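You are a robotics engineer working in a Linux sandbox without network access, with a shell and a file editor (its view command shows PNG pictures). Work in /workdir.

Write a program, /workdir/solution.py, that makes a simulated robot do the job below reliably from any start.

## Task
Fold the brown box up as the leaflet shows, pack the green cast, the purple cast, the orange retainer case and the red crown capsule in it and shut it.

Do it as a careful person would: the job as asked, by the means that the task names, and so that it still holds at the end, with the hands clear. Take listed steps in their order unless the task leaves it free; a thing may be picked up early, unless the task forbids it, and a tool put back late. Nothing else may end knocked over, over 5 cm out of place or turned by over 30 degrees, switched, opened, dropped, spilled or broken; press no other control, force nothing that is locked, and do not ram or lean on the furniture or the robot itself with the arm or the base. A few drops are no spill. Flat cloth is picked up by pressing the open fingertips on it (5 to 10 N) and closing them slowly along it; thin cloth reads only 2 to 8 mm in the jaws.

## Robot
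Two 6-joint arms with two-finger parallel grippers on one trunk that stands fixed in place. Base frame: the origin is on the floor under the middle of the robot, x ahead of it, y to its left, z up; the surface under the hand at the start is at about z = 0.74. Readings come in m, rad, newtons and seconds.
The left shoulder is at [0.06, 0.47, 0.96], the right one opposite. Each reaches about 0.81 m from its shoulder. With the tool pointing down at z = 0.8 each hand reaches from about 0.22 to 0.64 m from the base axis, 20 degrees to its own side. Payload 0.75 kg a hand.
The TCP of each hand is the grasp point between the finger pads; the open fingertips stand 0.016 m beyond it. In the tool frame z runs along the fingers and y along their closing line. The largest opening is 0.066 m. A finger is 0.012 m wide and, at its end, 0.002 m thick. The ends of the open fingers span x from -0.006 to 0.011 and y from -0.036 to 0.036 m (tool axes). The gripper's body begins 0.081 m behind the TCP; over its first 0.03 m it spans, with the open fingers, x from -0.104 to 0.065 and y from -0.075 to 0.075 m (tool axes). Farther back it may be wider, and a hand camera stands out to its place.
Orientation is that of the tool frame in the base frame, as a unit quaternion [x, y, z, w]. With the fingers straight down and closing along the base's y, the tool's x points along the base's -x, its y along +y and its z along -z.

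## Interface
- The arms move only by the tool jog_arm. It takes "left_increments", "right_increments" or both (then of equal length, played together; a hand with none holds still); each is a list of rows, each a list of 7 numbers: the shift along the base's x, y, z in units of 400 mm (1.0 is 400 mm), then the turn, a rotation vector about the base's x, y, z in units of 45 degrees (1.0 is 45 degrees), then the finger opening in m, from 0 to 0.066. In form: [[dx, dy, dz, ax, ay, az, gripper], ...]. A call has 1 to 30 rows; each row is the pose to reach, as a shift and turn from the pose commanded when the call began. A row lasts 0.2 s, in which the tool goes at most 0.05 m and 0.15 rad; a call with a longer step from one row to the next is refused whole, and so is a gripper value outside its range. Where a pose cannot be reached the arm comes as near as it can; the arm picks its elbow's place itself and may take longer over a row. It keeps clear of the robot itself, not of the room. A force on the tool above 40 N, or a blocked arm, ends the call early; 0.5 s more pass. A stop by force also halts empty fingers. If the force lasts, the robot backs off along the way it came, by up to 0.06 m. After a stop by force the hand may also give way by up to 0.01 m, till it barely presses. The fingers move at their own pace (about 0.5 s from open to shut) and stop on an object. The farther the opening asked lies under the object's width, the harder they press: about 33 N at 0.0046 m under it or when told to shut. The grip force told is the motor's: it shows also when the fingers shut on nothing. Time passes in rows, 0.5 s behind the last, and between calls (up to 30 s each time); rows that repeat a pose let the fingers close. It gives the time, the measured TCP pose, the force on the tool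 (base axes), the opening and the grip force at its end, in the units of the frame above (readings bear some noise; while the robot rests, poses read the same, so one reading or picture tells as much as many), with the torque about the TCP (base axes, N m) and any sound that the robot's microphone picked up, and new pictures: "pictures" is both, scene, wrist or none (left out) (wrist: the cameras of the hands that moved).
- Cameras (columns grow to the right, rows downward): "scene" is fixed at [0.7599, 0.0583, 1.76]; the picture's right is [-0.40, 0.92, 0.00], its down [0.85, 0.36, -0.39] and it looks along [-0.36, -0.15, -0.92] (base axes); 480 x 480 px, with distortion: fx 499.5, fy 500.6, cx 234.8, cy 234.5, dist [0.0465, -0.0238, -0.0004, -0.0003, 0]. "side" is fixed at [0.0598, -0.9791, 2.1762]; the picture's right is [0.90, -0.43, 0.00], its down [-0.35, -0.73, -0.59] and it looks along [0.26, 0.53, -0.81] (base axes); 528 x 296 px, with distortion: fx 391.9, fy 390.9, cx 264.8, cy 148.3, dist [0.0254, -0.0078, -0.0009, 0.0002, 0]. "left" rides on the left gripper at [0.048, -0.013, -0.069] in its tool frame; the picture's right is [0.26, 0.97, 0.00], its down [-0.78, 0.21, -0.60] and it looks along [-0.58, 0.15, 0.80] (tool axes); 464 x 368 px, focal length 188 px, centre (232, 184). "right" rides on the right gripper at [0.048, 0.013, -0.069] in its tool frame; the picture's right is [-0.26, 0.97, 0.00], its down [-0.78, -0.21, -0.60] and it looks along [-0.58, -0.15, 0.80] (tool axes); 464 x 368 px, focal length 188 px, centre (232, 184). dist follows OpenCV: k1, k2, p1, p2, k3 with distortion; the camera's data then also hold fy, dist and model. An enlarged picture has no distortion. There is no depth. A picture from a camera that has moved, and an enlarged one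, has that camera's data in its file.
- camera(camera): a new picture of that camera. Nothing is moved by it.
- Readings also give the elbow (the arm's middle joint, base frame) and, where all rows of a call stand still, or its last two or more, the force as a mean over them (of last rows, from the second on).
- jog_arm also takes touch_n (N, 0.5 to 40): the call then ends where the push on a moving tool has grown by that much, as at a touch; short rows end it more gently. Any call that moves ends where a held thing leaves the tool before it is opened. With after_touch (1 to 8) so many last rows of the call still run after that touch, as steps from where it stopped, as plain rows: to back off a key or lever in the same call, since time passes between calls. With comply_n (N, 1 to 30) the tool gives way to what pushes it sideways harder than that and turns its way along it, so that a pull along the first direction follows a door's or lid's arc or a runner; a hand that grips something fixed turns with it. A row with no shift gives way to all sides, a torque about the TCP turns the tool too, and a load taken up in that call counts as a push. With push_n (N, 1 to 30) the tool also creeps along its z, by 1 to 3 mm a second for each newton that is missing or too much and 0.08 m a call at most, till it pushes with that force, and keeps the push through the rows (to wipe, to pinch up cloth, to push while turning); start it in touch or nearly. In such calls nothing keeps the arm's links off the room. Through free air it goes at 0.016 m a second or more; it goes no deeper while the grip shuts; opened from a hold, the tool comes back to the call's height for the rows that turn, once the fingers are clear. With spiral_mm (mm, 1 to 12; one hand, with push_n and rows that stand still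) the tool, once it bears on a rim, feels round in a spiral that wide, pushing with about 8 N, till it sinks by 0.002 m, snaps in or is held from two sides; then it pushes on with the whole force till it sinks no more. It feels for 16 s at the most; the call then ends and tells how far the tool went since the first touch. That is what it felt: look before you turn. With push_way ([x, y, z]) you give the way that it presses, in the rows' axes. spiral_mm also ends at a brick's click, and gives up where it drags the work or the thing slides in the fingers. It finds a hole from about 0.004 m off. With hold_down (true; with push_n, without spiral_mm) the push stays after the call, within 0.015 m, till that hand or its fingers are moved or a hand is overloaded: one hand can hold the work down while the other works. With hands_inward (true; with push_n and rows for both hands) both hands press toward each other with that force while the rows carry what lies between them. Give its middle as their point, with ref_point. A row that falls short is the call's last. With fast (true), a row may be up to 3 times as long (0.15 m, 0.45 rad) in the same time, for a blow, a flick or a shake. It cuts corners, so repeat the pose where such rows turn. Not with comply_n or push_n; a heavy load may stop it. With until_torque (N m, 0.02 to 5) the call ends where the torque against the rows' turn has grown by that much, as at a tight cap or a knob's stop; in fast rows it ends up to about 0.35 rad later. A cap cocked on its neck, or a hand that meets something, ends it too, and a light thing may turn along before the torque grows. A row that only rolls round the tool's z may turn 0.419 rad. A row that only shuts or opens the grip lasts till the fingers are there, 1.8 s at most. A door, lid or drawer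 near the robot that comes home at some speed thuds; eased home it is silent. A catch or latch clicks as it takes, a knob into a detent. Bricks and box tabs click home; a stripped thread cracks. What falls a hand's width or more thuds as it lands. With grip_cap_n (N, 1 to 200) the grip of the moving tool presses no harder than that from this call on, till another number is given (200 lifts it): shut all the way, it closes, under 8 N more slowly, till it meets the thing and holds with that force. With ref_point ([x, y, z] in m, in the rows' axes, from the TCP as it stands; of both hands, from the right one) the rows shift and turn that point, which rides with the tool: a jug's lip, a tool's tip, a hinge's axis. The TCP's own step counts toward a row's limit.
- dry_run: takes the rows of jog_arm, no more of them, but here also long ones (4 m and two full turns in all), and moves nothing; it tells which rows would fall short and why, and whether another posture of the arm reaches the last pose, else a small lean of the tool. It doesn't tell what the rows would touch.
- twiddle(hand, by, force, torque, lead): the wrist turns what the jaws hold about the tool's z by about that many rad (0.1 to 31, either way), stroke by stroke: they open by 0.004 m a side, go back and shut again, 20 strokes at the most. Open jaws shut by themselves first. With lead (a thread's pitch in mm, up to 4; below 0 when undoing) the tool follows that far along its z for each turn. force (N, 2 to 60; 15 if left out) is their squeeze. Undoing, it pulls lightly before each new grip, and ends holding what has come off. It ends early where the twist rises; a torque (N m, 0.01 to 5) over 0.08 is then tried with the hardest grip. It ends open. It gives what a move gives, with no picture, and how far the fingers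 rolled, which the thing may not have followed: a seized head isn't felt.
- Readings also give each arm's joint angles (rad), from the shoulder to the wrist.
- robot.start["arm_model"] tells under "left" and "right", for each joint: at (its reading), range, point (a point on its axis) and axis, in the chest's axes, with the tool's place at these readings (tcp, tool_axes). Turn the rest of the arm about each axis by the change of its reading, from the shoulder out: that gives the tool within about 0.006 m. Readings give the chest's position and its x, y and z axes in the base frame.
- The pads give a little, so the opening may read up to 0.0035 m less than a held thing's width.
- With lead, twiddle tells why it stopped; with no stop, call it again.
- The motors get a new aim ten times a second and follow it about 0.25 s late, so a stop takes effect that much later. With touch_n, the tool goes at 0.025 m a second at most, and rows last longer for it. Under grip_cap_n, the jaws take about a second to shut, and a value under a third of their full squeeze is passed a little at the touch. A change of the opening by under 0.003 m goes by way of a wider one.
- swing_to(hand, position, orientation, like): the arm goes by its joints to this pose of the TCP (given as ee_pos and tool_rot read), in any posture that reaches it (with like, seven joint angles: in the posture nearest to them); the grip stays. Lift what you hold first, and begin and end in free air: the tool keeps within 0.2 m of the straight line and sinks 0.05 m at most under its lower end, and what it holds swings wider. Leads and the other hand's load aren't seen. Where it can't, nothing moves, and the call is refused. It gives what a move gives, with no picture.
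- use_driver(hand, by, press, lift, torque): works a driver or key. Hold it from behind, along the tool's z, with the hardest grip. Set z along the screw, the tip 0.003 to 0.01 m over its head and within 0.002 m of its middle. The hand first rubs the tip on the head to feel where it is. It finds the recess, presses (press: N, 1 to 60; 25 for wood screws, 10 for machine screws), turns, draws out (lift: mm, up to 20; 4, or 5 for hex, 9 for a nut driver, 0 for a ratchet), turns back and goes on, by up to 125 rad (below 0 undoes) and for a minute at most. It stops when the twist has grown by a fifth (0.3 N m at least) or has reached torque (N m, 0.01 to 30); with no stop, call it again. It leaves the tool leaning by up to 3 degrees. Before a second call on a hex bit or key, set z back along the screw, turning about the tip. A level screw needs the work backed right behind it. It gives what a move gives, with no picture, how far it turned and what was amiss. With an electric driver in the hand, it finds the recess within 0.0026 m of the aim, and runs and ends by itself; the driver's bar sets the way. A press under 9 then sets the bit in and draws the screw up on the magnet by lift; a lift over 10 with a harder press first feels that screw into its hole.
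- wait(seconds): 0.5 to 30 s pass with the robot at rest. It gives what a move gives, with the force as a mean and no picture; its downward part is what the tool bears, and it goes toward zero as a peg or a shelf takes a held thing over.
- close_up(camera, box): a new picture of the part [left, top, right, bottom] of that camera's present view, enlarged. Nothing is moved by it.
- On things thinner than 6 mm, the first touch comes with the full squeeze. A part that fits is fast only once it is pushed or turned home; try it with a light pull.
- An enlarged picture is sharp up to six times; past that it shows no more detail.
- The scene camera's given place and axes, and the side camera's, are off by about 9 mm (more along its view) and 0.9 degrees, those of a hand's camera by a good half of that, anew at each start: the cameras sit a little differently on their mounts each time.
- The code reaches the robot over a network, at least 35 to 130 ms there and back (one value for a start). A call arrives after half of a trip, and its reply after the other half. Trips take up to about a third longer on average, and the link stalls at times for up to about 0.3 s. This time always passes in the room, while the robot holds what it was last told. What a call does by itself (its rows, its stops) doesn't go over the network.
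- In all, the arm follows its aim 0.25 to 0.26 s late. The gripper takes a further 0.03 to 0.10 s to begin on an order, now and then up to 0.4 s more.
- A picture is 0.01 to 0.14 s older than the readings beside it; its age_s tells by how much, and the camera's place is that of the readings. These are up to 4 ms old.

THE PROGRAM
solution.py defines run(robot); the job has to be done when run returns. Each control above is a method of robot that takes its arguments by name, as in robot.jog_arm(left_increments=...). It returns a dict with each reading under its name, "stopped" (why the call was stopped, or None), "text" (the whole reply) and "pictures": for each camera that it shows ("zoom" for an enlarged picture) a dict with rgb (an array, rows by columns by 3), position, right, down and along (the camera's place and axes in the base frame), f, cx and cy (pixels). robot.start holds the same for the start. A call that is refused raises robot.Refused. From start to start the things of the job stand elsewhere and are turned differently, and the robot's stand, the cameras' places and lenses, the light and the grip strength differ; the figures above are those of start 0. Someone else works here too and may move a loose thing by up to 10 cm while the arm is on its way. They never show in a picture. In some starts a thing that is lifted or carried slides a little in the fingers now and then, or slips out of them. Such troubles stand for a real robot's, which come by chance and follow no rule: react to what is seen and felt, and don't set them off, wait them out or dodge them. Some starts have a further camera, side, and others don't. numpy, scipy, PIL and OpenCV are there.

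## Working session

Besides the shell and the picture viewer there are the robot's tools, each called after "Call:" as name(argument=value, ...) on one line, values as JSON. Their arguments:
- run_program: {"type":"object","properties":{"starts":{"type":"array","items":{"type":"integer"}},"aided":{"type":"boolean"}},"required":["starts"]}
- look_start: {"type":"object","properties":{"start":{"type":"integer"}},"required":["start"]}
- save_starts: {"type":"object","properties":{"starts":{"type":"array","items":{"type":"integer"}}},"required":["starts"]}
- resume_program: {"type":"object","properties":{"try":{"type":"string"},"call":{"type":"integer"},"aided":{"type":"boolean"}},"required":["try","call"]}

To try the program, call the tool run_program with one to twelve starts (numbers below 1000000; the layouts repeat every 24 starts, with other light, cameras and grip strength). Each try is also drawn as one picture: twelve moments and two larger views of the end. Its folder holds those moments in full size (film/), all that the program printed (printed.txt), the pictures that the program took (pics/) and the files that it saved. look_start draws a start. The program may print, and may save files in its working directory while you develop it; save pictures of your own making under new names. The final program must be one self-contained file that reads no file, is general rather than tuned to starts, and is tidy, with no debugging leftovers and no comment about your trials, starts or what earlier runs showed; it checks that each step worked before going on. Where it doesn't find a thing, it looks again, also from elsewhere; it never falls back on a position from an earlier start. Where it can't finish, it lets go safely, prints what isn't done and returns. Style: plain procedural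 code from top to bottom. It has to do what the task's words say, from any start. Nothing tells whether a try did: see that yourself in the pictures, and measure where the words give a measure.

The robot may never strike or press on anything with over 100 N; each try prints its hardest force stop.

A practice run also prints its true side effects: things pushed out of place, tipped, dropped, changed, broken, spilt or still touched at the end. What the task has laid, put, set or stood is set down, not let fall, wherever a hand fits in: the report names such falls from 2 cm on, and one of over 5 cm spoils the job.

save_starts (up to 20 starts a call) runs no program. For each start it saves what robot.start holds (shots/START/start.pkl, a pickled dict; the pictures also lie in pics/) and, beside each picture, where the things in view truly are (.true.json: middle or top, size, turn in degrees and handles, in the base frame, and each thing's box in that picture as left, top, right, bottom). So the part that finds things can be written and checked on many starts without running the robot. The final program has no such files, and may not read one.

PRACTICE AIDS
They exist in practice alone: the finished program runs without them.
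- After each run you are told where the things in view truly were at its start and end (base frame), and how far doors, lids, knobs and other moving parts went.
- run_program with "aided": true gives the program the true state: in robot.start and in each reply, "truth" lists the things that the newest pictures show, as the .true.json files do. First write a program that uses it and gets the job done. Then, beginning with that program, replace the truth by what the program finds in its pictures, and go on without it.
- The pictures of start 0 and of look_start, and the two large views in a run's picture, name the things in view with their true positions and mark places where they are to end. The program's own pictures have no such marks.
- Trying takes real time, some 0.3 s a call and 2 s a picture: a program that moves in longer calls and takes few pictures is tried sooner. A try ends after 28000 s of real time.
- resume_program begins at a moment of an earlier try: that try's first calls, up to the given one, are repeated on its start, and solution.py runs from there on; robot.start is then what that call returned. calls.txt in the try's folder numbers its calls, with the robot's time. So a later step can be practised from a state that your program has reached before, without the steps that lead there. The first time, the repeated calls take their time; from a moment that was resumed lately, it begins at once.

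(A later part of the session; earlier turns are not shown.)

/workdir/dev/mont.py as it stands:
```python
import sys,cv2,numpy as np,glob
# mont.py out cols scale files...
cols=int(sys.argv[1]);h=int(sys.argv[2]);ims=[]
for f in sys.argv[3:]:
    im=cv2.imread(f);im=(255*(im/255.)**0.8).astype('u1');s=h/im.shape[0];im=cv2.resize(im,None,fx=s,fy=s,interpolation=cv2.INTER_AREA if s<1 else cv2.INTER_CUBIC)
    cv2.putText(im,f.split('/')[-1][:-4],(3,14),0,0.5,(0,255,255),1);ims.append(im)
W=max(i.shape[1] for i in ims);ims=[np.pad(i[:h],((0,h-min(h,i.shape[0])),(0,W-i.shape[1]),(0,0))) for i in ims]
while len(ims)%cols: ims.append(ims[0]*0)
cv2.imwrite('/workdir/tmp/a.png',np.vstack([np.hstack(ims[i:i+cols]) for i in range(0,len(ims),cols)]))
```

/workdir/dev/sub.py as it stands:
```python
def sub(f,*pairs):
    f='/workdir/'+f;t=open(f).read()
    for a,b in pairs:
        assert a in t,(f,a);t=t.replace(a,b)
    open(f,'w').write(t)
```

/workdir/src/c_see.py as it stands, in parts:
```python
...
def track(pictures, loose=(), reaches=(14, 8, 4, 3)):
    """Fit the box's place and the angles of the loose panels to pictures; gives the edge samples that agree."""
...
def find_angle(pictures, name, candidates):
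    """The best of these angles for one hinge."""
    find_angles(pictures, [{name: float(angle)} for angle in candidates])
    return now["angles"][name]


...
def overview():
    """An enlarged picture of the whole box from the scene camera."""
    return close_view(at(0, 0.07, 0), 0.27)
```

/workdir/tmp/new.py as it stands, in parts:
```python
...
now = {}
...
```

```bash
cd /workdir && ls && wc -l src/*.py && diff -r src bak/src_084; cmp solution.py bak/final_084.py && echo same; cat dev/relid.py
```

```text
__pycache__
bak
dev
mk.sh
pics
runs
shots
solution.py
src
start0
tmp
  268 src/a_arm.py
   95 src/b_box.py
  253 src/c_see.py
  100 src/c_things.py
  224 src/d_hands.py
  158 src/e_find.py
  234 src/f_fold.py
  111 src/g_pack.py
  109 src/h_shut.py
   42 src/i_run.py
 1594 total
diff -r src/c_see.py bak/src_084/c_see.py
232,240d231
< def fit_angle(pictures, name, guesses):
<     """Fit the box's place and one hinge from several guesses, and keep the fit that most edge samples agree with."""
<     place, fits = now["box"], []
<     for guess in guesses:
<         now["box"], now["angles"][name] = place, guess
<         fits.append((sum(track(pictures, (name,)).values()), now["box"], now["angles"][name]))
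<     _, now["box"], now["angles"][name] = max(fits, key=lambda fit: fit[0])
< 
< 
diff -r src/f_fold.py bak/src_084/f_fold.py
169,172c169
<     if "back wall" in now["angles"]:
<         # The step is being repeated, so the wall may be partly up.
<         look_at_lid()
<     wall, lid = (now["angles"].setdefault(name, 0) for name in ("back wall", "lid"))
---
>     wall, lid = (now["angles"].get(name, 0) for name in ("back wall", "lid"))
193c190,192
<     fit_angle([overview()], "back wall", [now["angles"]["back wall"], *range(0, 91, 9)])
---
>     pictures = [overview()]
>     find_angle(pictures, "back wall", np.arange(0, 92, 2))
>     track(pictures, ("back wall",), (8, 4, 3))
same
# python3 dev/relid.py RUNDIR START: old and new measurement of the back wall on a try's recorded pictures
import sys,pickle,json,glob,time,numpy as np,cv2
from scipy.spatial.transform import Rotation
run,start=sys.argv[1:3]
G={};exec(open('tmp/new.py').read(),G);now=G['now']
allf=sorted(f for f in glob.glob(run+'/pics/*.png') if '/000_' not in f);files=list(allf)
def load(f):
    d=json.load(open(f[:-3]+'json'));d['rgb']=cv2.imread(f)[...,::-1].copy();return d
class Rb:
    start=pickle.load(open(f'/workdir/shots/{start}/start.pkl','rb'));Refused=KeyboardInterrupt
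    def camera(camera):
        f=files.pop(0);assert camera in f,(camera,f);return {'pictures':{camera:load(f)}}
    def close_up(camera,box):
        f=files.pop(0);assert 'zoom' in f,f;return {'pictures':{'zoom':load(f)}}
G['begin'](Rb);now['reply']=dict(Rb.start)
def put(h,pose,**k):
    now['reply'][h+'_tool_rot']=Rotation.from_matrix(pose[1]).as_quat();now['reply'][h+'_ee_pos']=pose[0]-pose[1]@G['TIP'];now[h]['sure']=True
def f(paths,*a,**o):
    for h,p in paths.items(): put(h,p[-1])
    return True
G['follow']=f;G['swing']=put
G['survey']()
calls=[(float(l.split()[1]),l.split()[3]) for l in open(run+'/calls.txt')]
pic={};k=0
for i,(t,n) in enumerate(calls):
    if n in('camera','close_up'): pic[i]=allf[k];k+=1
waits=[(i,int(t-calls[i-1][0]-0.4)) for i,(t,n) in enumerate(calls) if n=='wait' and t-calls[i-1][0]>5]
w13=[i for i,d in waits if d==13];ear1,ear2=w13[-2:];later=[i for i,d in waits if i>ear2]
def P(i):
    d=load(pic[i]);d['camera']='scene';d['smooth']=cv2.GaussianBlur(d['rgb'].astype('f4'),(0,0),0.7);return d
def after(i): return min(j for j in pic if j>i and 'zoom' in pic[j])
A=now['angles'];A.update({'far side':89,'near side':89,'front wall':90,'wall top':85,'inner wall':95,'far front ear':90,'near front ear':90,'far back ear':-22,'near back ear':-22})
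now['box']=np.array([0.385,-0.025,np.radians(-3)])
s=max(j for j in pic if j<ear1 and 'scene' in pic[j])
sc,pl=G['match_box'](P(s),now['box'],45);now['box']=pl
G['track']([P(after(s))],(),(18,10,5,3))
for i,u in ((after(s),{}),(ear1,{'far back ear':84}),(ear2,{'near back ear':84})):
    A.update(u);b=now['box'].copy();n=sum(G['track']([P(after(i))],(),(10,5,3)).values())
    if n<40 or (np.abs(now['box']-b)>[.012,.012,.08]).any(): now['box']=b
out=[]
for i,u in zip(later,({'back wall':41,'lid':0},{'far wing':87,'lid':-3},{'near wing':87},{'back wall':41,'lid':-2,'flap':56})):
    A.update(u);p=[P(after(i))];b=now['box'].copy();a=A['back wall']
    G['find_angle'](p,'back wall',np.arange(0,92,2));n0=sum(G['track'](p,('back wall',),(8,4,3)).values());a0,b0=A['back wall'],now['box'].copy()
    now['box']=b;A['back wall']=a;t=time.process_time();log=[];_t=G['track']
    def tr(*a,**k):
        r=_t(*a,**k);log.append((sum(r.values()),A['back wall']));return r
    G['track']=tr;G['fit_angle'](p,'back wall',[a,*range(0,91,9)]);G['track']=_t
    rival=max([n for n,x in log if abs(x-A['back wall'])>6],default=0)
    out.append('%4.1f/%4.1f d%.0f n%d/%d r%d'%(a0,A['back wall'],1000*np.abs(b0-now['box'])[:2].max(),n0,max(log)[0],rival))
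print(start,' | '.join(out),'%.1fs'%(time.process_time()-t))
```

```bash
cd /workdir && cat src/c_see.py
```

```text
# ---------------------------------------------------------------- pictures

# The two corners of the open fingers that a hand's camera sees best, in the tool's axes.
FINGER_CORNERS = np.array([[0.006, -0.033, -0.0015], [0.006, 0.033, -0.0015]])


def given_pose(picture):
    axes = np.stack([picture["right"], picture["down"], picture["along"]], 1)
    return np.array(picture["position"], float), Rotation.from_matrix(axes).as_matrix()


def take(camera, box=None):
    """A new picture, with what is needed to tell where it was taken from."""
    robot = now["robot"]
    reply = robot.close_up(camera=camera, box=box) if box else robot.camera(camera=camera)
    picture = dict(reply["pictures"]["zoom" if box else camera], camera=camera)
    picture["smooth"] = cv2.GaussianBlur(picture["rgb"].astype("f4"), (0, 0), 0.7)
    if camera in HANDS:
        lens, lens_axes = given_pose(picture)
        nominal = now[camera]["lens"]
        axes = lens_axes @ nominal[1].T
        picture["joints"] = inverse(camera, (lens - axes @ nominal[0], axes))
    return picture


def camera_pose(picture, offset=None, mount=None):
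    """Where the camera truly was, by the calibration."""
    camera = picture["camera"]
    mount = now[camera]["mount"] if mount is None else mount
    if camera not in HANDS:
        point, axes = given_pose(picture)
        return point + mount[:3], turn(mount[3:]) @ axes
    offset = now[camera]["offset"] if offset is None else offset
    point, axes = forward(camera, picture["joints"] + offset)
    lens, lens_axes = now[camera]["lens"]
    return point + axes @ (lens + mount[:3]), axes @ turn(mount[3:]) @ lens_axes


def project(picture, pose, points):
    """Pixels and depths of points."""
    d = (np.atleast_2d(points) - pose[0]) @ pose[1]
    x, y = (d[:, :2] / np.maximum(d[:, 2:], 1e-3)).T
    if picture.get("dist") is not None:
        k = picture["dist"]
        r = np.minimum(x * x + y * y, 1.0)
        gain = 1 + k[0] * r + k[1] * r * r + k[4] * r ** 3
        x, y = (x * gain + 2 * k[2] * x * y + k[3] * (r + 2 * x * x),
                y * gain + 2 * k[3] * x * y + k[2] * (r + 2 * y * y))
    pixels = np.c_[picture["cx"] + picture["f"] * x, picture["cy"] + picture.get("fy", picture["f"]) * y]
    return pixels, d[:, 2]


def colours_at(picture, pixels):
    pixels = np.clip(pixels, -1e4, 1e4).astype("f4")
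    return cv2.remap(picture["smooth"], pixels[..., 0], pixels[..., 1], cv2.INTER_LINEAR)


def from_above(picture, xs, ys, z):
    """The picture as a map of the level z; rows run along x and columns along y."""
    x, y = np.meshgrid(xs, ys, indexing="ij")
    pixels, depth = project(picture, camera_pose(picture), np.c_[x.ravel(), y.ravel(), np.full(x.size, z)])
    pixels[depth < 0.02] = -10
    return colours_at(picture, pixels.reshape(*x.shape, 2))


def redness(colours):
    return np.log((colours[..., 0] + 4) / (colours[..., 2] + 4))


def outline(picture, pose, poses):
    """The edge samples that stand against the background in a picture: numbers, pixels, outward ways."""
    points, tangents = edge_points(poses), edge_points(poses, "tangents")
    height, width = picture["rgb"].shape[:2]
    pixels, depth = project(picture, pose, points)
    numbers = np.nonzero((depth > 0.03) & (pixels > 4).all(1) & (pixels < [width - 5, height - 5]).all(1))[0]
    points, tangents, pixels = points[numbers], tangents[numbers], pixels[numbers]
    aside = np.cross(points - pose[0], tangents)
    aside *= (depth[numbers] / picture["f"] / (np.linalg.norm(aside, axis=1) + 1e-9))[:, None]
    free = [cast_rays(poses, pose[0], points + shift * aside)[1] < 0 for shift in (0.02, -0.02, 5, -5)]
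    good = (free[0] & free[2] & ~free[1]) | (free[1] & free[3] & ~free[0])
    along = project(picture, pose, points + 1e-3 * tangents)[0] - pixels
    across = np.c_[-along[:, 1], along[:, 0]] / (np.linalg.norm(along, axis=1, keepdims=True) + 1e-12)
    across *= np.sign(((project(picture, pose, points + aside)[0] - pixels) * across).sum(1) * (free[0] - 0.5))[:, None]
    return numbers[good], pixels[good], across[good]


def find_edges(picture, pose, poses, reach):
    """Look across the expected outline, reach pixels either way, for the step from card to table."""
    numbers, pixels, across = outline(picture, pose, poses)
    if not len(numbers):
        return numbers, pixels, across
    steps, k = np.arange(-reach - 4, reach + 4.01, 0.5), 8
    line, along = pixels[:, None] + across[:, None] * steps[:, None], across[:, None, ::-1] * [1, -1]
    profile = sum(colours_at(picture, line + shift * along) for shift in (-1, 0, 1)) / 3
    red, blue, bright = redness(profile), profile[..., 2], profile[..., 0]
    valid = (bright[:, :-2 * k] > 45) & (bright[:, 2 * k:] > 70) & (red[:, :-2 * k] - red[:, 2 * k:] > 0.12)
    rise = blue[:, k + 1:1 - k] - blue[:, k - 1:-k - 1]
    best = np.where(valid, rise, 0).argmax(1)
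    rows = np.arange(len(best))
    good = valid[rows, best] & (rise[rows, best] > 4) & (best > 0) & (best < rise.shape[1] - 1)
    best = np.clip(best, 1, rise.shape[1] - 2)
    a, b, c = (rise[rows, best + i] for i in (-1, 0, 1))
    shift = steps[k:-k][best] + 0.5 * np.clip(0.5 * (a - c) / (a - 2 * b + c - 1e-6), -1, 1)
    return numbers[good], (pixels + across * shift[:, None])[good], across[good]


def edge_errors(picture, pose, points, edges):
    """How many pixels the model's edge samples lie outside the edges that were found."""
    numbers, pixels, across = edges
    return ((project(picture, pose, points[numbers])[0] - pixels) * across).sum(1)


def match_box(picture, guess, span):
    """Search the table for the box's outline, turned by up to span degrees from a guess; gives match and place."""
    cell, eye = 0.004, camera_pose(picture)[0]
    xs, ys = np.arange(-0.05, 0.9, cell), np.arange(-0.6, 0.65, cell)
    colours = from_above(picture, xs, ys, TABLE)
    bright = colours[..., 0] > 0.3 * np.percentile(colours[..., 0], 97)
    table = np.median(redness(colours)[colours[..., 2] > np.percentile(colours[..., 2], 93)])
    brown = (np.clip((redness(colours) - table - 0.15) / 0.15, 0, 1) * bright).astype("f4")
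    best, half = (-1, None), 90
    for yaw in guess[2] + np.radians(np.arange(-span, span + 1, 3.0)):
        shadow = np.zeros((2 * half + 1, 2 * half + 1), "f4")
        for name, (origin, axes) in panel_poses((*guess[:2], yaw)).items():
            corners = PANELS[name]["corners"] @ axes[:, :2].T + origin
            corners += (corners - eye) * (corners[:, 2:] - TABLE) / (eye[2] - corners[:, 2:])
            corners = (corners[:, :2] - guess[:2]) / cell + half
            cv2.fillPoly(shadow, [np.round(corners[:, ::-1] * 16).astype("i4")], 1, shift=4)
        weights = 2 * shadow - cv2.dilate(shadow, np.ones((11, 11)))
        score = cv2.filter2D(brown, -1, weights / shadow.sum(), borderType=cv2.BORDER_CONSTANT)
        i, j = np.unravel_index(score.argmax(), score.shape)
        if score[i, j] > best[0]:
            best = (score[i, j], np.array([xs[i], ys[j], yaw]))
    return best


def fingertip_views(hand, plain):
    """An enlarged picture of each fingertip."""
    expected = project(plain, now[hand]["lens"], FINGER_CORNERS)[0]
    return [take(hand, [int(u - 48), int(v - 34), int(u + 48), int(v + 46)]) for u, v in expected]


def find_fingertips(hand, plain, views):
    """Pixels of the fingertip corners; the fingers are what is dark in all the views."""
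    found = []
    for pictures, inward in zip(zip(*views), (1, -1)):
        red = np.max([picture["smooth"][..., 0] for picture in pictures], 0)
        dark = red < 0.5 * (np.percentile(red, 2) + np.percentile(red, 80))
        _, labels, stats, _ = cv2.connectedComponentsWithStats(dark.astype("u1"))
        rows, columns = np.nonzero(labels == 1 + stats[1:, cv2.CC_STAT_AREA].argmax())
        i = np.argmax(inward * (0.8 if (inward > 0) == (hand == "left") else 0.25) * columns - rows)
        ray = np.array([columns[i] - pictures[0]["cx"], rows[i] - pictures[0]["cy"]]) / pictures[0]["f"]
        found.append(ray * plain["f"] + [plain["cx"], plain["cy"]])
    return plain, np.array(found)


def calibrate(pictures, tips, reaches):
    """Fit the blank's place, the joints' offsets and the cameras' mounts to pictures of the flat blank."""
    cameras = sorted({picture["camera"] for picture in pictures})
    leeway = np.concatenate([[0.05, 0.05, 0.1]] + [
        [0.02, 0.012, 0.012, 0.05, 0.03, 0.03] + [0.004] * 3 + [0.007] * 3 if camera in HANDS
        else [1e-4] * 6 + [0.008] * 3 + [0.012] * 3 for camera in cameras])
    x = np.concatenate([now["box"]] + [np.r_[now[c]["offset"], now[c]["mount"]] for c in cameras])
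    usual = np.r_[now["box"], np.zeros(len(x) - 3)]

    def pose_of(picture, x):
        part = x[3 + 12 * cameras.index(picture["camera"]):]
        return camera_pose(picture, part[:6], part[6:12])

    def errors(x, edges):
        points = edge_points(panel_poses(x[:3]))
        result = [edge_errors(picture, pose_of(picture, x), points, found) for picture, found in zip(pictures, edges)]
        for hand, (picture, pixels) in tips.items():
            mount, (lens, lens_axes) = x[9 + 12 * cameras.index(hand):], now[hand]["lens"]
            seen = project(picture, (lens + mount[:3], turn(mount[3:6]) @ lens_axes), FINGER_CORNERS)[0]
            result += [(seen - pixels).ravel() / 2] * 40
        return np.concatenate(result + [(x - usual) / leeway * 0.3] * 20)

    for reach in reaches:
        edges = [find_edges(picture, pose_of(picture, x), panel_poses(x[:3]), reach) for picture in pictures]
        fit = least_squares(errors, x, loss="cauchy", f_scale=reach / 4, x_scale=leeway, args=(edges,), max_nfev=12)
        x = fit.x
    now["box"] = x[:3].copy()
    for i, camera in enumerate(cameras):
        now[camera]["offset"], now[camera]["mount"] = x[3 + 12 * i:9 + 12 * i], x[9 + 12 * i:15 + 12 * i]
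    counts = [len(found[0]) for found in edges]
    return [(np.abs(part) < 1.2).sum() for part in np.split(fit.fun, np.cumsum(counts))[:-1]]


def track(pictures, loose=(), reaches=(14, 8, 4, 3)):
    """Fit the box's place and the angles of the loose panels to pictures; gives the edge samples that agree."""
    cameras = [camera_pose(picture) for picture in pictures]
    x = usual = np.r_[now["box"], [now["angles"].get(name, 0) for name in loose]]
    leeway = np.array([0.01, 0.01, 0.05] + [15] * len(loose))

    def errors(x, edges):
        points = edge_points(panel_poses(x[:3], dict(zip(loose, x[3:]))))
        return np.concatenate([edge_errors(picture, pose, points, found)
                               for picture, pose, found in zip(pictures, cameras, edges)] + [(x - usual) / leeway])

    for reach in reaches:
        poses = panel_poses(x[:3], dict(zip(loose, x[3:])))
        edges = [find_edges(picture, pose, poses, reach) for picture, pose in zip(pictures, cameras)]
        fit = least_squares(errors, x, loss="cauchy", f_scale=reach / 3, x_scale=leeway, args=(edges,), max_nfev=10)
        x = fit.x
    now["box"] = x[:3].copy()
    now["angles"].update(zip(loose, x[3:]))
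    owners = np.concatenate([[name] * len(panel["points"]) for name, panel in PANELS.items()])
    owners = owners[np.concatenate([found[0] for found in edges])][np.abs(fit.fun[:-len(x)]) < 1.5]
    return {name: int((owners == name).sum()) for name in PANELS}


def find_angles(pictures, candidates):
    """Try sets of hinge angles and keep the one whose outline agrees best with the pictures."""
    scores = np.zeros(len(candidates))
    for picture in pictures:
        pose = camera_pose(picture)
        for i, angles in enumerate(candidates):
            poses = panel_poses(angles=angles)
            edges = find_edges(picture, pose, poses, 4)
            scores[i] += np.exp(-(edge_errors(picture, pose, edge_points(poses), edges) / 3) ** 2).sum()
    now["angles"].update(candidates[scores.argmax()])


def find_angle(pictures, name, candidates):
    """The best of these angles for one hinge."""
    find_angles(pictures, [{name: float(angle)} for angle in candidates])
    return now["angles"][name]


def fit_angle(pictures, name, guesses):
    """Fit the box's place and one hinge from several guesses, and keep the fit that most edge samples agree with."""
    place, fits = now["box"], []
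    for guess in guesses:
        now["box"], now["angles"][name] = place, guess
        fits.append((sum(track(pictures, (name,)).values()), now["box"], now["angles"][name]))
    _, now["box"], now["angles"][name] = max(fits, key=lambda fit: fit[0])


def close_view(middle, radius):
    """An enlarged picture of a place from the scene camera."""
    plain = now["scene"]["picture"]
    pixels, depth = project(plain, camera_pose(plain), middle)
    size = plain["rgb"].shape[1::-1]
    half = int(min(radius * plain["f"] / depth[0], min(size) / 2))
    u, v = np.clip(pixels[0], half, np.array(size) - half).astype(int)
    return take("scene", [int(u - half), int(v - half), int(u + half), int(v + half)])


def overview():
    """An enlarged picture of the whole box from the scene camera."""
    return close_view(at(0, 0.07, 0), 0.27)
```

```bash
cd /workdir && sed -n 160,234p src/f_fold.py; cat src/i_run.py src/h_shut.py
```

```text
def flap_pose(wall, lid, flap):
    """The pose of a hand that pinches the flap, at these angles of the back wall, the lid and the flap."""
    return on_panel("flap", (0, 0.29), -Y, {"back wall": wall, "lid": lid, "flap": flap})


def raise_back_wall():
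    """Tip the box to pinch the flap, and lead the lid up until the back wall stands against the ears."""
    place_box()
    hold_front_wall()
    if "back wall" in now["angles"]:
        # The step is being repeated, so the wall may be partly up.
        look_at_lid()
    wall, lid = (now["angles"].setdefault(name, 0) for name in ("back wall", "lid"))
    if wall + lid < 20:
        tip_box([6, 12], 2)
        wall, lid = wall + 12, lid + 10
    pinch("left", flap_pose(wall, lid, 5), OPEN, 0.16)
    tip_box([6, -4], 10)
    path = [flap_pose(*row) for row in spread([(wall, lid, 5), (50, 6, -8), (90, 6, -12)], 12)]
    follow({"left": path}, forces={"left": np.array([-3 * axes[:, 2] for _, axes in path])})
    pause(10)
    check_pinch("left")
    follow({"left": [flap_pose(*row) for row in spread([(90, 6, -12), (46, 6, 0)], 12)]})
    release("left")
    tip_box([0], 14)
    now["angles"].update({"back wall": 41, "lid": 0})
    look_at_lid()
    check(now["angles"]["back wall"] > 25, "the back wall stays down")


def look_at_lid():
    """Measure how far the back wall has sprung back with the lid."""
    park("left")
    fit_angle([overview()], "back wall", [now["angles"]["back wall"], *range(0, 91, 9)])


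def fold_wing(sign):
    """Pinch a wing from beyond the lid's edge and twist it far past square."""
    name = SIDES[sign] + " wing"
    hold_front_wall()
    look_at_lid()

    def pose(angle, wall):
        along = -Y - np.interp(angle, [30, 120], [0, 0.6]) * sign * X
        return on_panel(name, (0.109 * sign, 0.245), along, {name: angle, "back wall": wall})

    # The lid is led to a slope at which the wrist has room for the whole twist.
    start, slope = (now["angles"].get(name, 0), now["angles"]["back wall"]), 46 + 6 * sign
    pinch("left", pose(*start), OPEN, 0.26)
    follow({"left": [pose(*row) for row in spread([start, (start[0] / 2 + 77, slope), (155, slope)], 15)]})
    pause(12)
    check_pinch("left")
    follow({"left": [pose(*row) for row in spread([(155, slope), (92, slope - 2 * sign)], 9)]})
    release("left")
    now["angles"].update({name: 87, "lid": -3})


def fold_flap():
    """Pinch the flap and bend it past square."""
    hold_front_wall()
    look_at_lid()
    wall, lid, flap = (now["angles"].get(name, 0) for name in ("back wall", "lid", "flap"))
    # If the flap leans away from the hand, the fingers come from above and straighten it.
    lean = max(0, wall + lid + flap - 85)
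    start = wall, lid + lean / 12, flap - lean * 13 / 12
    pinch("left", flap_pose(*start), OPEN, 0.26)
    follow({"left": [flap_pose(*row) for row in spread([start, (35, 8, 50), (25, 8, 100)], 13)]})
    pause(6)
    check_pinch("left")
    follow({"left": [flap_pose(*row) for row in spread([(25, 8, 100), (43, 5 + lid / 3, 55)], 10)]})
    release("left")
    now["angles"].update({"back wall": 41, "lid": max(-2, lid - 10), "flap": 56})
    park("left")
    park("right")
    look_at_lid()


# ---------------------------------------------------------------- the job

def job():
    """The steps in their order: what each does, and the call that does it."""
    steps = [("find the blank", survey), ("crease the sides", crease_sides),
             ("fold up the far side", fold_side, 1), ("fold up the near side", fold_side, -1),
             ("turn in the far front ear", fold_ear, 1, -1), ("turn in the near front ear", fold_ear, -1, -1),
             ("raise the front wall", raise_front_wall), ("roll the inner wall over", roll_inner_wall),
             ("turn in the far back ear", fold_ear, 1, 1), ("turn in the near back ear", fold_ear, -1, 1),
             ("raise the back wall", raise_back_wall),
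             ("fold the far wing", fold_wing, 1), ("fold the near wing", fold_wing, -1), ("fold the flap", fold_flap)]
    return steps + [("pack the " + name, pack, name) for name in CELLS] + [("shut the lid", shut_lid)]


def do(title, step, *arguments):
    """Do a step; where its checks fail, let go, look again and repeat it. Tells whether it is done."""
    for attempt in range(7):
        try:
            if attempt:
                look()
                for hand in HANDS:
                    swing(hand, park_pose(hand))
            step(*arguments)
            return True
        except (Trouble, now["robot"].Refused) as trouble:
            print("Trying to %s: %s." % (title, trouble))
    return False


def run(robot):
    begin(robot)
    steps = job()
    while steps and do(*steps[0]):
        steps.pop(0)
    for hand in HANDS:
        try:
            park(hand)
        except (Trouble, robot.Refused) as trouble:
            print("The %s hand is not parked: %s." % (hand, trouble))
    print("Not done: %s." % ", ".join(step[0] for step in steps) if steps else "The box is packed and shut.")


# ---------------------------------------------------------------- shutting

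def outside_of(name, along, wall, lid, flap=0):
    """A point on the outer face of the lid or its flap, this far from its crease, in box axes."""
    origin, axes = panel_poses(angles={"back wall": wall, "lid": lid, "flap": flap})[name]
    return in_box(origin + axes @ [0, PANELS[name]["pivot"][1] + along, 0])


def lid_finger(wall, lid, along, tilt):
    """The left hand's pose with its front finger on the lid; the other finger comes to lie behind the back wall."""
    return finger_at(outside_of("lid", along, wall, lid), aim(-90, tilt, 0), -1, OPEN)


def flap_finger(lid, flap, along):
    """The right hand's pose with its shut fingers on the outside of the flap."""
    return placed(outside_of("flap", along, 91, lid, flap) - 0.0014 * Y, aim(90, 45, 0))


def push_lid():
    """Bring a straight lid over with one finger; its stiff crease takes the back wall up first."""
    wall, lid = min(53, now["angles"]["back wall"]), min(8, now["angles"]["lid"])
    start = lid_finger(wall - 8, lid, 0.14, 52)
    travel("left", backed(start, 0.05), OPEN, 0.22)
    move("left", [start], 0.015)
    stages = [(wall - 8, lid, 0.14, 52), (65, 8, 0.135, 48), (91, 14, 0.125, 44), (91, 30, 0.095, 40),
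              (91, 42, 0.07, 36), (91, 55, 0.052, 33), (91, 67, 0.05, 31)]
    return follow({"left": [lid_finger(*row) for row in spread(stages, 7)]})


def push_back_wall():
    """Bring a lid over that is already creased: push the back wall up, then open the other finger over the lid."""
    stages = [(outside_of("back wall", 0.037, wall, 0), aim(-90, tilt, 0), width, -push * Y)
              for wall, tilt, width, push in ((30, 58, 0, 0), (60, 58, 0, 1), (91, 58, 0, 3), (91, 58, 0.03, 3),
                                              (91, 50, OPEN, 3), (91, 31, OPEN, 3))]
    travel("left", backed(placed(*stages[0][:2]), 0.05), 0.0, 0.12)
    move("left", [placed(*stages[0][:2])], 0.015)
    return lead("left", stages)


def bring_lid_over():
    """Hold the box with the right hand, and bring the lid over with the left until the wings are in the box."""
    hold("right", (0, -0.0785, 0.047), aim(90, 50, 0), 20)
    unhindered = push_lid() if now["angles"]["lid"] < 25 else push_back_wall()
    # From here on, the lid would spring back to these angles if it were let go.
    now["angles"].update({"back wall": 50, "lid": 45})
    check(unhindered and follow({"left": [lid_finger(91, 67, along, 31) for along in (0.053, 0.056, 0.059, 0.06)]},
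                                forces={"left": -3 * UP - 3 * box_pose()[1] @ Y}), "the lid does not come over")


def tuck_flap():
    """Push the flap well in with the right hand, and lower the lid so that the flap passes behind the front wall."""
    ahead = box_pose()[1] @ Y
    ease("right", -3 * UP)
    now["right"]["press"] = 0
    move("right", [backed(where("right"), 0.04), backed(flap_finger(67, 40, 0.024), 0.02)], 0.012)
    follow({"right": [flap_finger(*row) for row in spread([(67, 40, 0.024), (67, 80, 0.023), (68, 118, 0.022)], 5)]},
           forces={"right": ahead * np.linspace(0, 7, 10)[:, None]})
    for stages in ([(68, 118, 0.022, 31), (75, 118, 0.024, 25)], [(75, 118, 0.024, 25), (81, 112, 0.016, 20)]):
        rows = spread(stages, 4)
        follow({"right": [flap_finger(lid, flap, along) for lid, flap, along, _ in rows],
                "left": [lid_finger(91, lid, 0.061, tilt) for lid, _, _, tilt in rows]},
               forces={"right": 7 * ahead - 2 * UP, "left": -6 * UP - 5 * ahead})
    move("right", [raised(backed(where("right"), 0.02), 0.01)], 0.008)


def press_lid():
    """Press the lid level, with one finger on its edge and one on the front wall; tells whether it went down."""
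    axes = aim(90, 8, 0)
    travel("right", placed((0, -0.064, 0.085), axes), 0.024)
    move("right", [placed((0, -0.064, 0.05), axes)], 0.004, force=-10 * UP)
    now["right"]["press"] = 10
    pause(12)
    flush = in_box(where("right")[0])[2] < 0.058
    move("left", [backed(where("left"), 0.05)], 0.012)
    return flush


def prepare_lid():
    """See how the open lid stands, and crease its flap again if that has been flattened."""
    place_box()
    if now["angles"]["lid"] > 25:
        pictures = [overview(), inspect()]
        find_angle(pictures, "lid", np.arange(-5, 66, 4))
        track(pictures, ("back wall", "lid"), (10, 5, 3))
    if now["angles"]["flap"] < 40:
        fold_flap()
    look_at_lid()


def shut_lid():
    """Shut the lid, and make sure with the hands clear that it stays so."""
    look()
    if now["angles"]["back wall"] < 80:
        prepare_lid()
        bring_lid_over()
        tuck_flap()
    flush = press_lid()
    for hand in HANDS:
        park(hand)
    pictures = [overview(), inspect()]
    if any(is_packed(name, picture) for name in CELLS for picture in pictures):
        # A flap that has missed the box is pressed flat, and the lid springs up.
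        now["angles"].update({"back wall": 50, "lid": 54, "flap": 25})
        raise Trouble("the lid has sprung open")
    now["angles"].update({"back wall": 90, "lid": 90, "flap": 90})
    track(pictures, (), (10, 5, 3))
    check(flush and find_angle(pictures, "lid", np.arange(60, 96, 3)) > 82, "the lid is not level")
```

```bash
cd /workdir && python3 dev/mont.py 4 320 $(for s in 136 160 161 162 163 164 165 166 167 168 169 170; do ls runs/084_start$s/pics/*_zoom.png | tail -1; done); ls -la tmp/a.png
```

```text
-rw-r--r-- 1 agent agent 1602836 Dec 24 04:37 tmp/a.png
```

View /workdir/tmp/a.png

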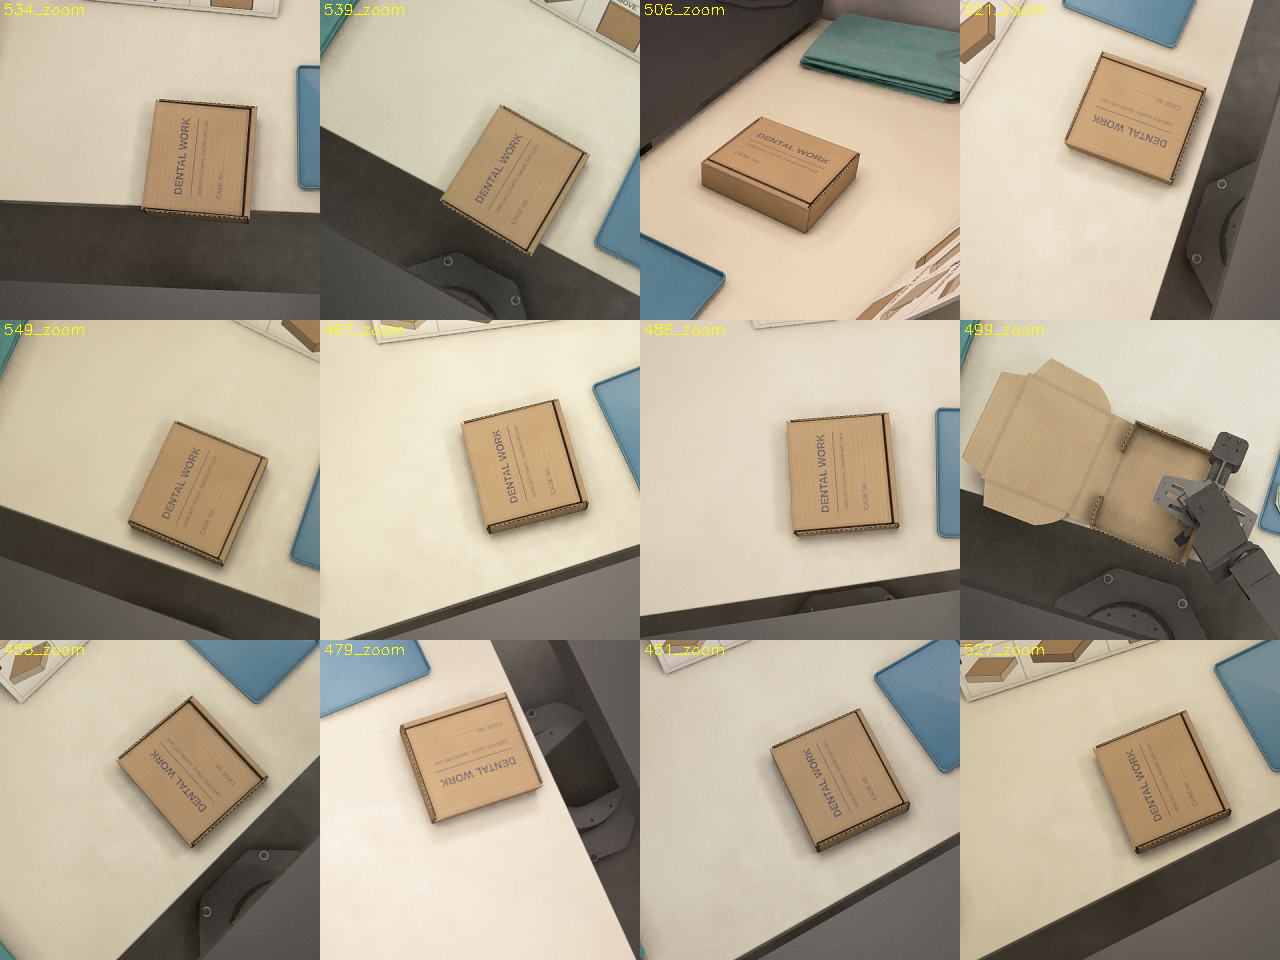

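```bash
cd /workdir && PYTHONPATH=dev python3 - <<'E'
from sub import sub
sub('src/c_see.py',
('''def fit_angle(pictures, name, guesses):
    """Fit the box's place and one hinge from several guesses, and keep the fit that most edge samples agree with."""
    place, fits = now["box"], []
    for guess in guesses:
        now["box"], now["angles"][name] = place, guess
        fits.append((sum(track(pictures, (name,)).values()), now["box"], now["angles"][name]))
''','''def fit_angle(pictures, name, candidates):
    """Fit the box's place and one hinge, from the expected angle and from the best of these; keep the better fit."""
    place, expected, fits = now["box"], now["angles"][name], []
    for guess in (find_angle(pictures, name, candidates), expected):
        now["box"], now["angles"][name] = place, guess
        fits.append((sum(track(pictures, (name,), (8, 4, 3)).values()), now["box"], now["angles"][name]))
'''))
sub('src/f_fold.py',('''fit_angle([overview()], "back wall", [now["angles"]["back wall"], *range(0, 91, 9)])''','''fit_angle([overview()], "back wall", np.arange(0, 92, 2))'''))
sub('dev/relid.py',("G['fit_angle'](p,'back wall',[a,*range(0,91,9)])","G['fit_angle'](p,'back wall',np.arange(0,92,2))"))
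E
cat src/*.py > tmp/new.py; nproc; ls -d runs/08[0-9]_start* | tr '\n' ' '; (time python3 dev/relid.py runs/084_start166 166)
```

```text
2
runs/080_start129 runs/080_start136 runs/080_start139 runs/081_start136 runs/082_start136 runs/083_start136 runs/084_start136 runs/084_start160 runs/084_start161 runs/084_start162 runs/084_start163 runs/084_start164 runs/084_start165 runs/084_start166 runs/084_start167 runs/084_start168 runs/084_start169 runs/084_start170 166  3.0/41.0 d1 n84/136 r84 1.7s
real	0m10.615s
user	0m12.659s
sys	0m0.156s
```

```bash
cd /workdir && (for s in 129 139; do echo runs/080_start$s $s; done; for s in $(seq 148 159); do echo $(ls -d runs/*_start$s | tail -1) $s; done; for s in 136 $(seq 160 168); do echo runs/084_start$s $s; done) | OMP_NUM_THREADS=1 OPENBLAS_NUM_THREADS=1 xargs -P2 -L1 python3 dev/relid.py 2>&1 | cut -c1-200
```

```text
139 42.9/42.9 d0 n226/226 r0 | 42.7/42.7 d0 n221/221 r0 | 39.5/39.5 d0 n236/237 r0 | 42.9/42.9 d0 n285/285 r0 1.8s
129 41.5/41.5 d0 n231/231 r0 | 40.8/40.8 d0 n225/225 r0 | 37.7/37.7 d0 n247/247 r0 | 39.9/39.9 d0 n284/284 r0 1.7s
148 41.7/41.7 d0 n225/225 r0 | 40.2/40.2 d0 n225/225 r0 | 39.8/39.8 d0 n229/229 r0 | 42.6/42.6 d0 n279/279 r0 2.2s
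149 41.5/41.5 d0 n249/249 r0 | 41.2/41.2 d0 n251/251 r0 | 41.4/41.4 d0 n249/249 r0 | 43.2/43.2 d0 n274/274 r0 1.6s
150 41.0/41.0 d0 n211/211 r0 | 40.2/40.2 d0 n218/218 r0 | 37.4/37.4 d0 n231/231 r0 | 39.9/39.9 d0 n284/284 r0 1.9s
151 40.7/40.7 d0 n232/232 r0 | 41.2/41.2 d0 n237/237 r0 | 39.9/39.9 d0 n243/243 r0 | 43.5/43.5 d0 n284/284 r0 1.7s
152 41.7/41.7 d0 n235/235 r0 | 41.3/41.3 d0 n239/239 r0 | 39.2/39.2 d0 n254/255 r0 | 42.2/42.2 d0 n289/289 r0 2.3s
153 41.4/41.4 d0 n237/237 r0 | 41.0/41.0 d0 n242/242 r0 | 39.8/39.8 d0 n230/230 r0 | 42.6/42.6 d0 n257/257 r0 1.7s
155 41.8/41.8 d0 n232/233 r0 | 40.0/40.0 d0 n244/244 r0 | 36.6/36.6 d0 n255/256 r0 | 38.9/38.9 d0 n294/294 r0 1.6s
154 43.5/43.5 d0 n239/239 r0 | 41.2/41.2 d0 n233/234 r0 | 36.4/36.4 d0 n266/266 r0 | 38.7/38.7 d0 n293/293 r0 2.2s
156 39.3/39.3 d0 n234/234 r0 | 39.9/39.9 d0 n218/218 r0 | 39.1/39.1 d0 n234/234 r0 | 42.6/42.6 d0 n274/274 r0 2.4s
157 41.3/41.3 d0 n230/230 r0 | 40.7/40.7 d0 n228/228 r0 | 40.8/40.8 d0 n221/221 r0 | 43.5/43.5 d0 n280/281 r0 2.0s
158 40.7/40.7 d0 n223/223 r0 | 40.8/40.8 d0 n214/214 r0 | 39.2/39.2 d0 n217/218 r0 | 42.3/42.3 d0 n276/276 r0 1.8s
159 42.1/41.9 d0 n166/168 r0 | 41.7/41.7 d0 n165/165 r0 | 39.7/39.7 d0 n153/153 r0 | 41.6/41.6 d0 n212/212 r0 1.7s
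136 40.0/40.0 d0 n159/159 r0 | 40.1/40.1 d0 n159/159 r0 | 40.2/40.2 d0 n182/182 r0 | 42.6/42.6 d0 n210/210 r0 2.0s
160 40.9/40.9 d0 n139/139 r0 | 40.7/40.7 d0 n141/141 r0 | 40.7/40.7 d0 n142/142 r0 | 43.2/43.2 d0 n196/196 r0 1.7s
162 40.5/40.5 d0 n243/244 r0 | 39.9/39.9 d0 n238/238 r0 | 39.8/39.8 d0 n263/263 r0 | 43.1/43.1 d0 n278/278 r0 1.8s
161 39.6/41.9 d0 n173/174 r0 | 42.0/42.0 d0 n252/252 r0 | 34.4/36.3 d0 n231/238 r0 | 37.2/37.2 d0 n292/294 r0 1.8s
164 43.8/43.8 d0 n248/248 r0 | 43.3/43.3 d0 n246/246 r0 | 36.8/36.8 d0 n281/281 r0 | 38.8/38.8 d0 n303/303 r0 2.1s
163 41.6/41.6 d0 n200/200 r0 | 41.2/41.2 d0 n206/207 r0 | 40.7/40.7 d0 n226/226 r0 | 43.9/43.9 d0 n283/284 r0 2.0s
166  3.0/41.0 d1 n84/136 r84 2.3s
165 40.5/40.5 d0 n254/254 r0 | 40.6/40.6 d0 n248/248 r0 | 34.2/34.2 d0 n259/259 r0 | 35.7/35.7 d0 n283/283 r0 2.3s
167 40.5/40.5 d0 n237/237 r0 | 40.0/40.0 d0 n236/236 r0 | 40.2/40.2 d0 n262/262 r0 | 42.8/42.8 d0 n290/290 r0 2.1s
168 44.1/44.1 d0 n216/216 r0 | 39.6/39.6 d0 n226/227 r0 | 35.5/35.5 d0 n236/236 r0 | 39.0/39.0 d0 n274/274 r0 1.8s
```

```bash
cd /workdir && awk 'length>120' src/*.py; cat src/*.py > solution.py && python3 -m py_compile solution.py && rm -rf bak/src_085 && cp -r src bak/src_085 && cp solution.py bak/final_085.py && diff solution.py bak/final_084.py
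```

```text
595,603d594
< def fit_angle(pictures, name, candidates):
<     """Fit the box's place and one hinge, from the expected angle and from the best of these; keep the better fit."""
<     place, expected, fits = now["box"], now["angles"][name], []
<     for guess in (find_angle(pictures, name, candidates), expected):
<         now["box"], now["angles"][name] = place, guess
<         fits.append((sum(track(pictures, (name,), (8, 4, 3)).values()), now["box"], now["angles"][name]))
<     _, now["box"], now["angles"][name] = max(fits, key=lambda fit: fit[0])
< 
< 
1267,1270c1258
<     if "back wall" in now["angles"]:
<         # The step is being repeated, so the wall may be partly up.
<         look_at_lid()
<     wall, lid = (now["angles"].setdefault(name, 0) for name in ("back wall", "lid"))
---
>     wall, lid = (now["angles"].get(name, 0) for name in ("back wall", "lid"))
1291c1279,1281
<     fit_angle([overview()], "back wall", np.arange(0, 92, 2))
---
>     pictures = [overview()]
>     find_angle(pictures, "back wall", np.arange(0, 92, 2))
>     track(pictures, ("back wall",), (8, 4, 3))
```

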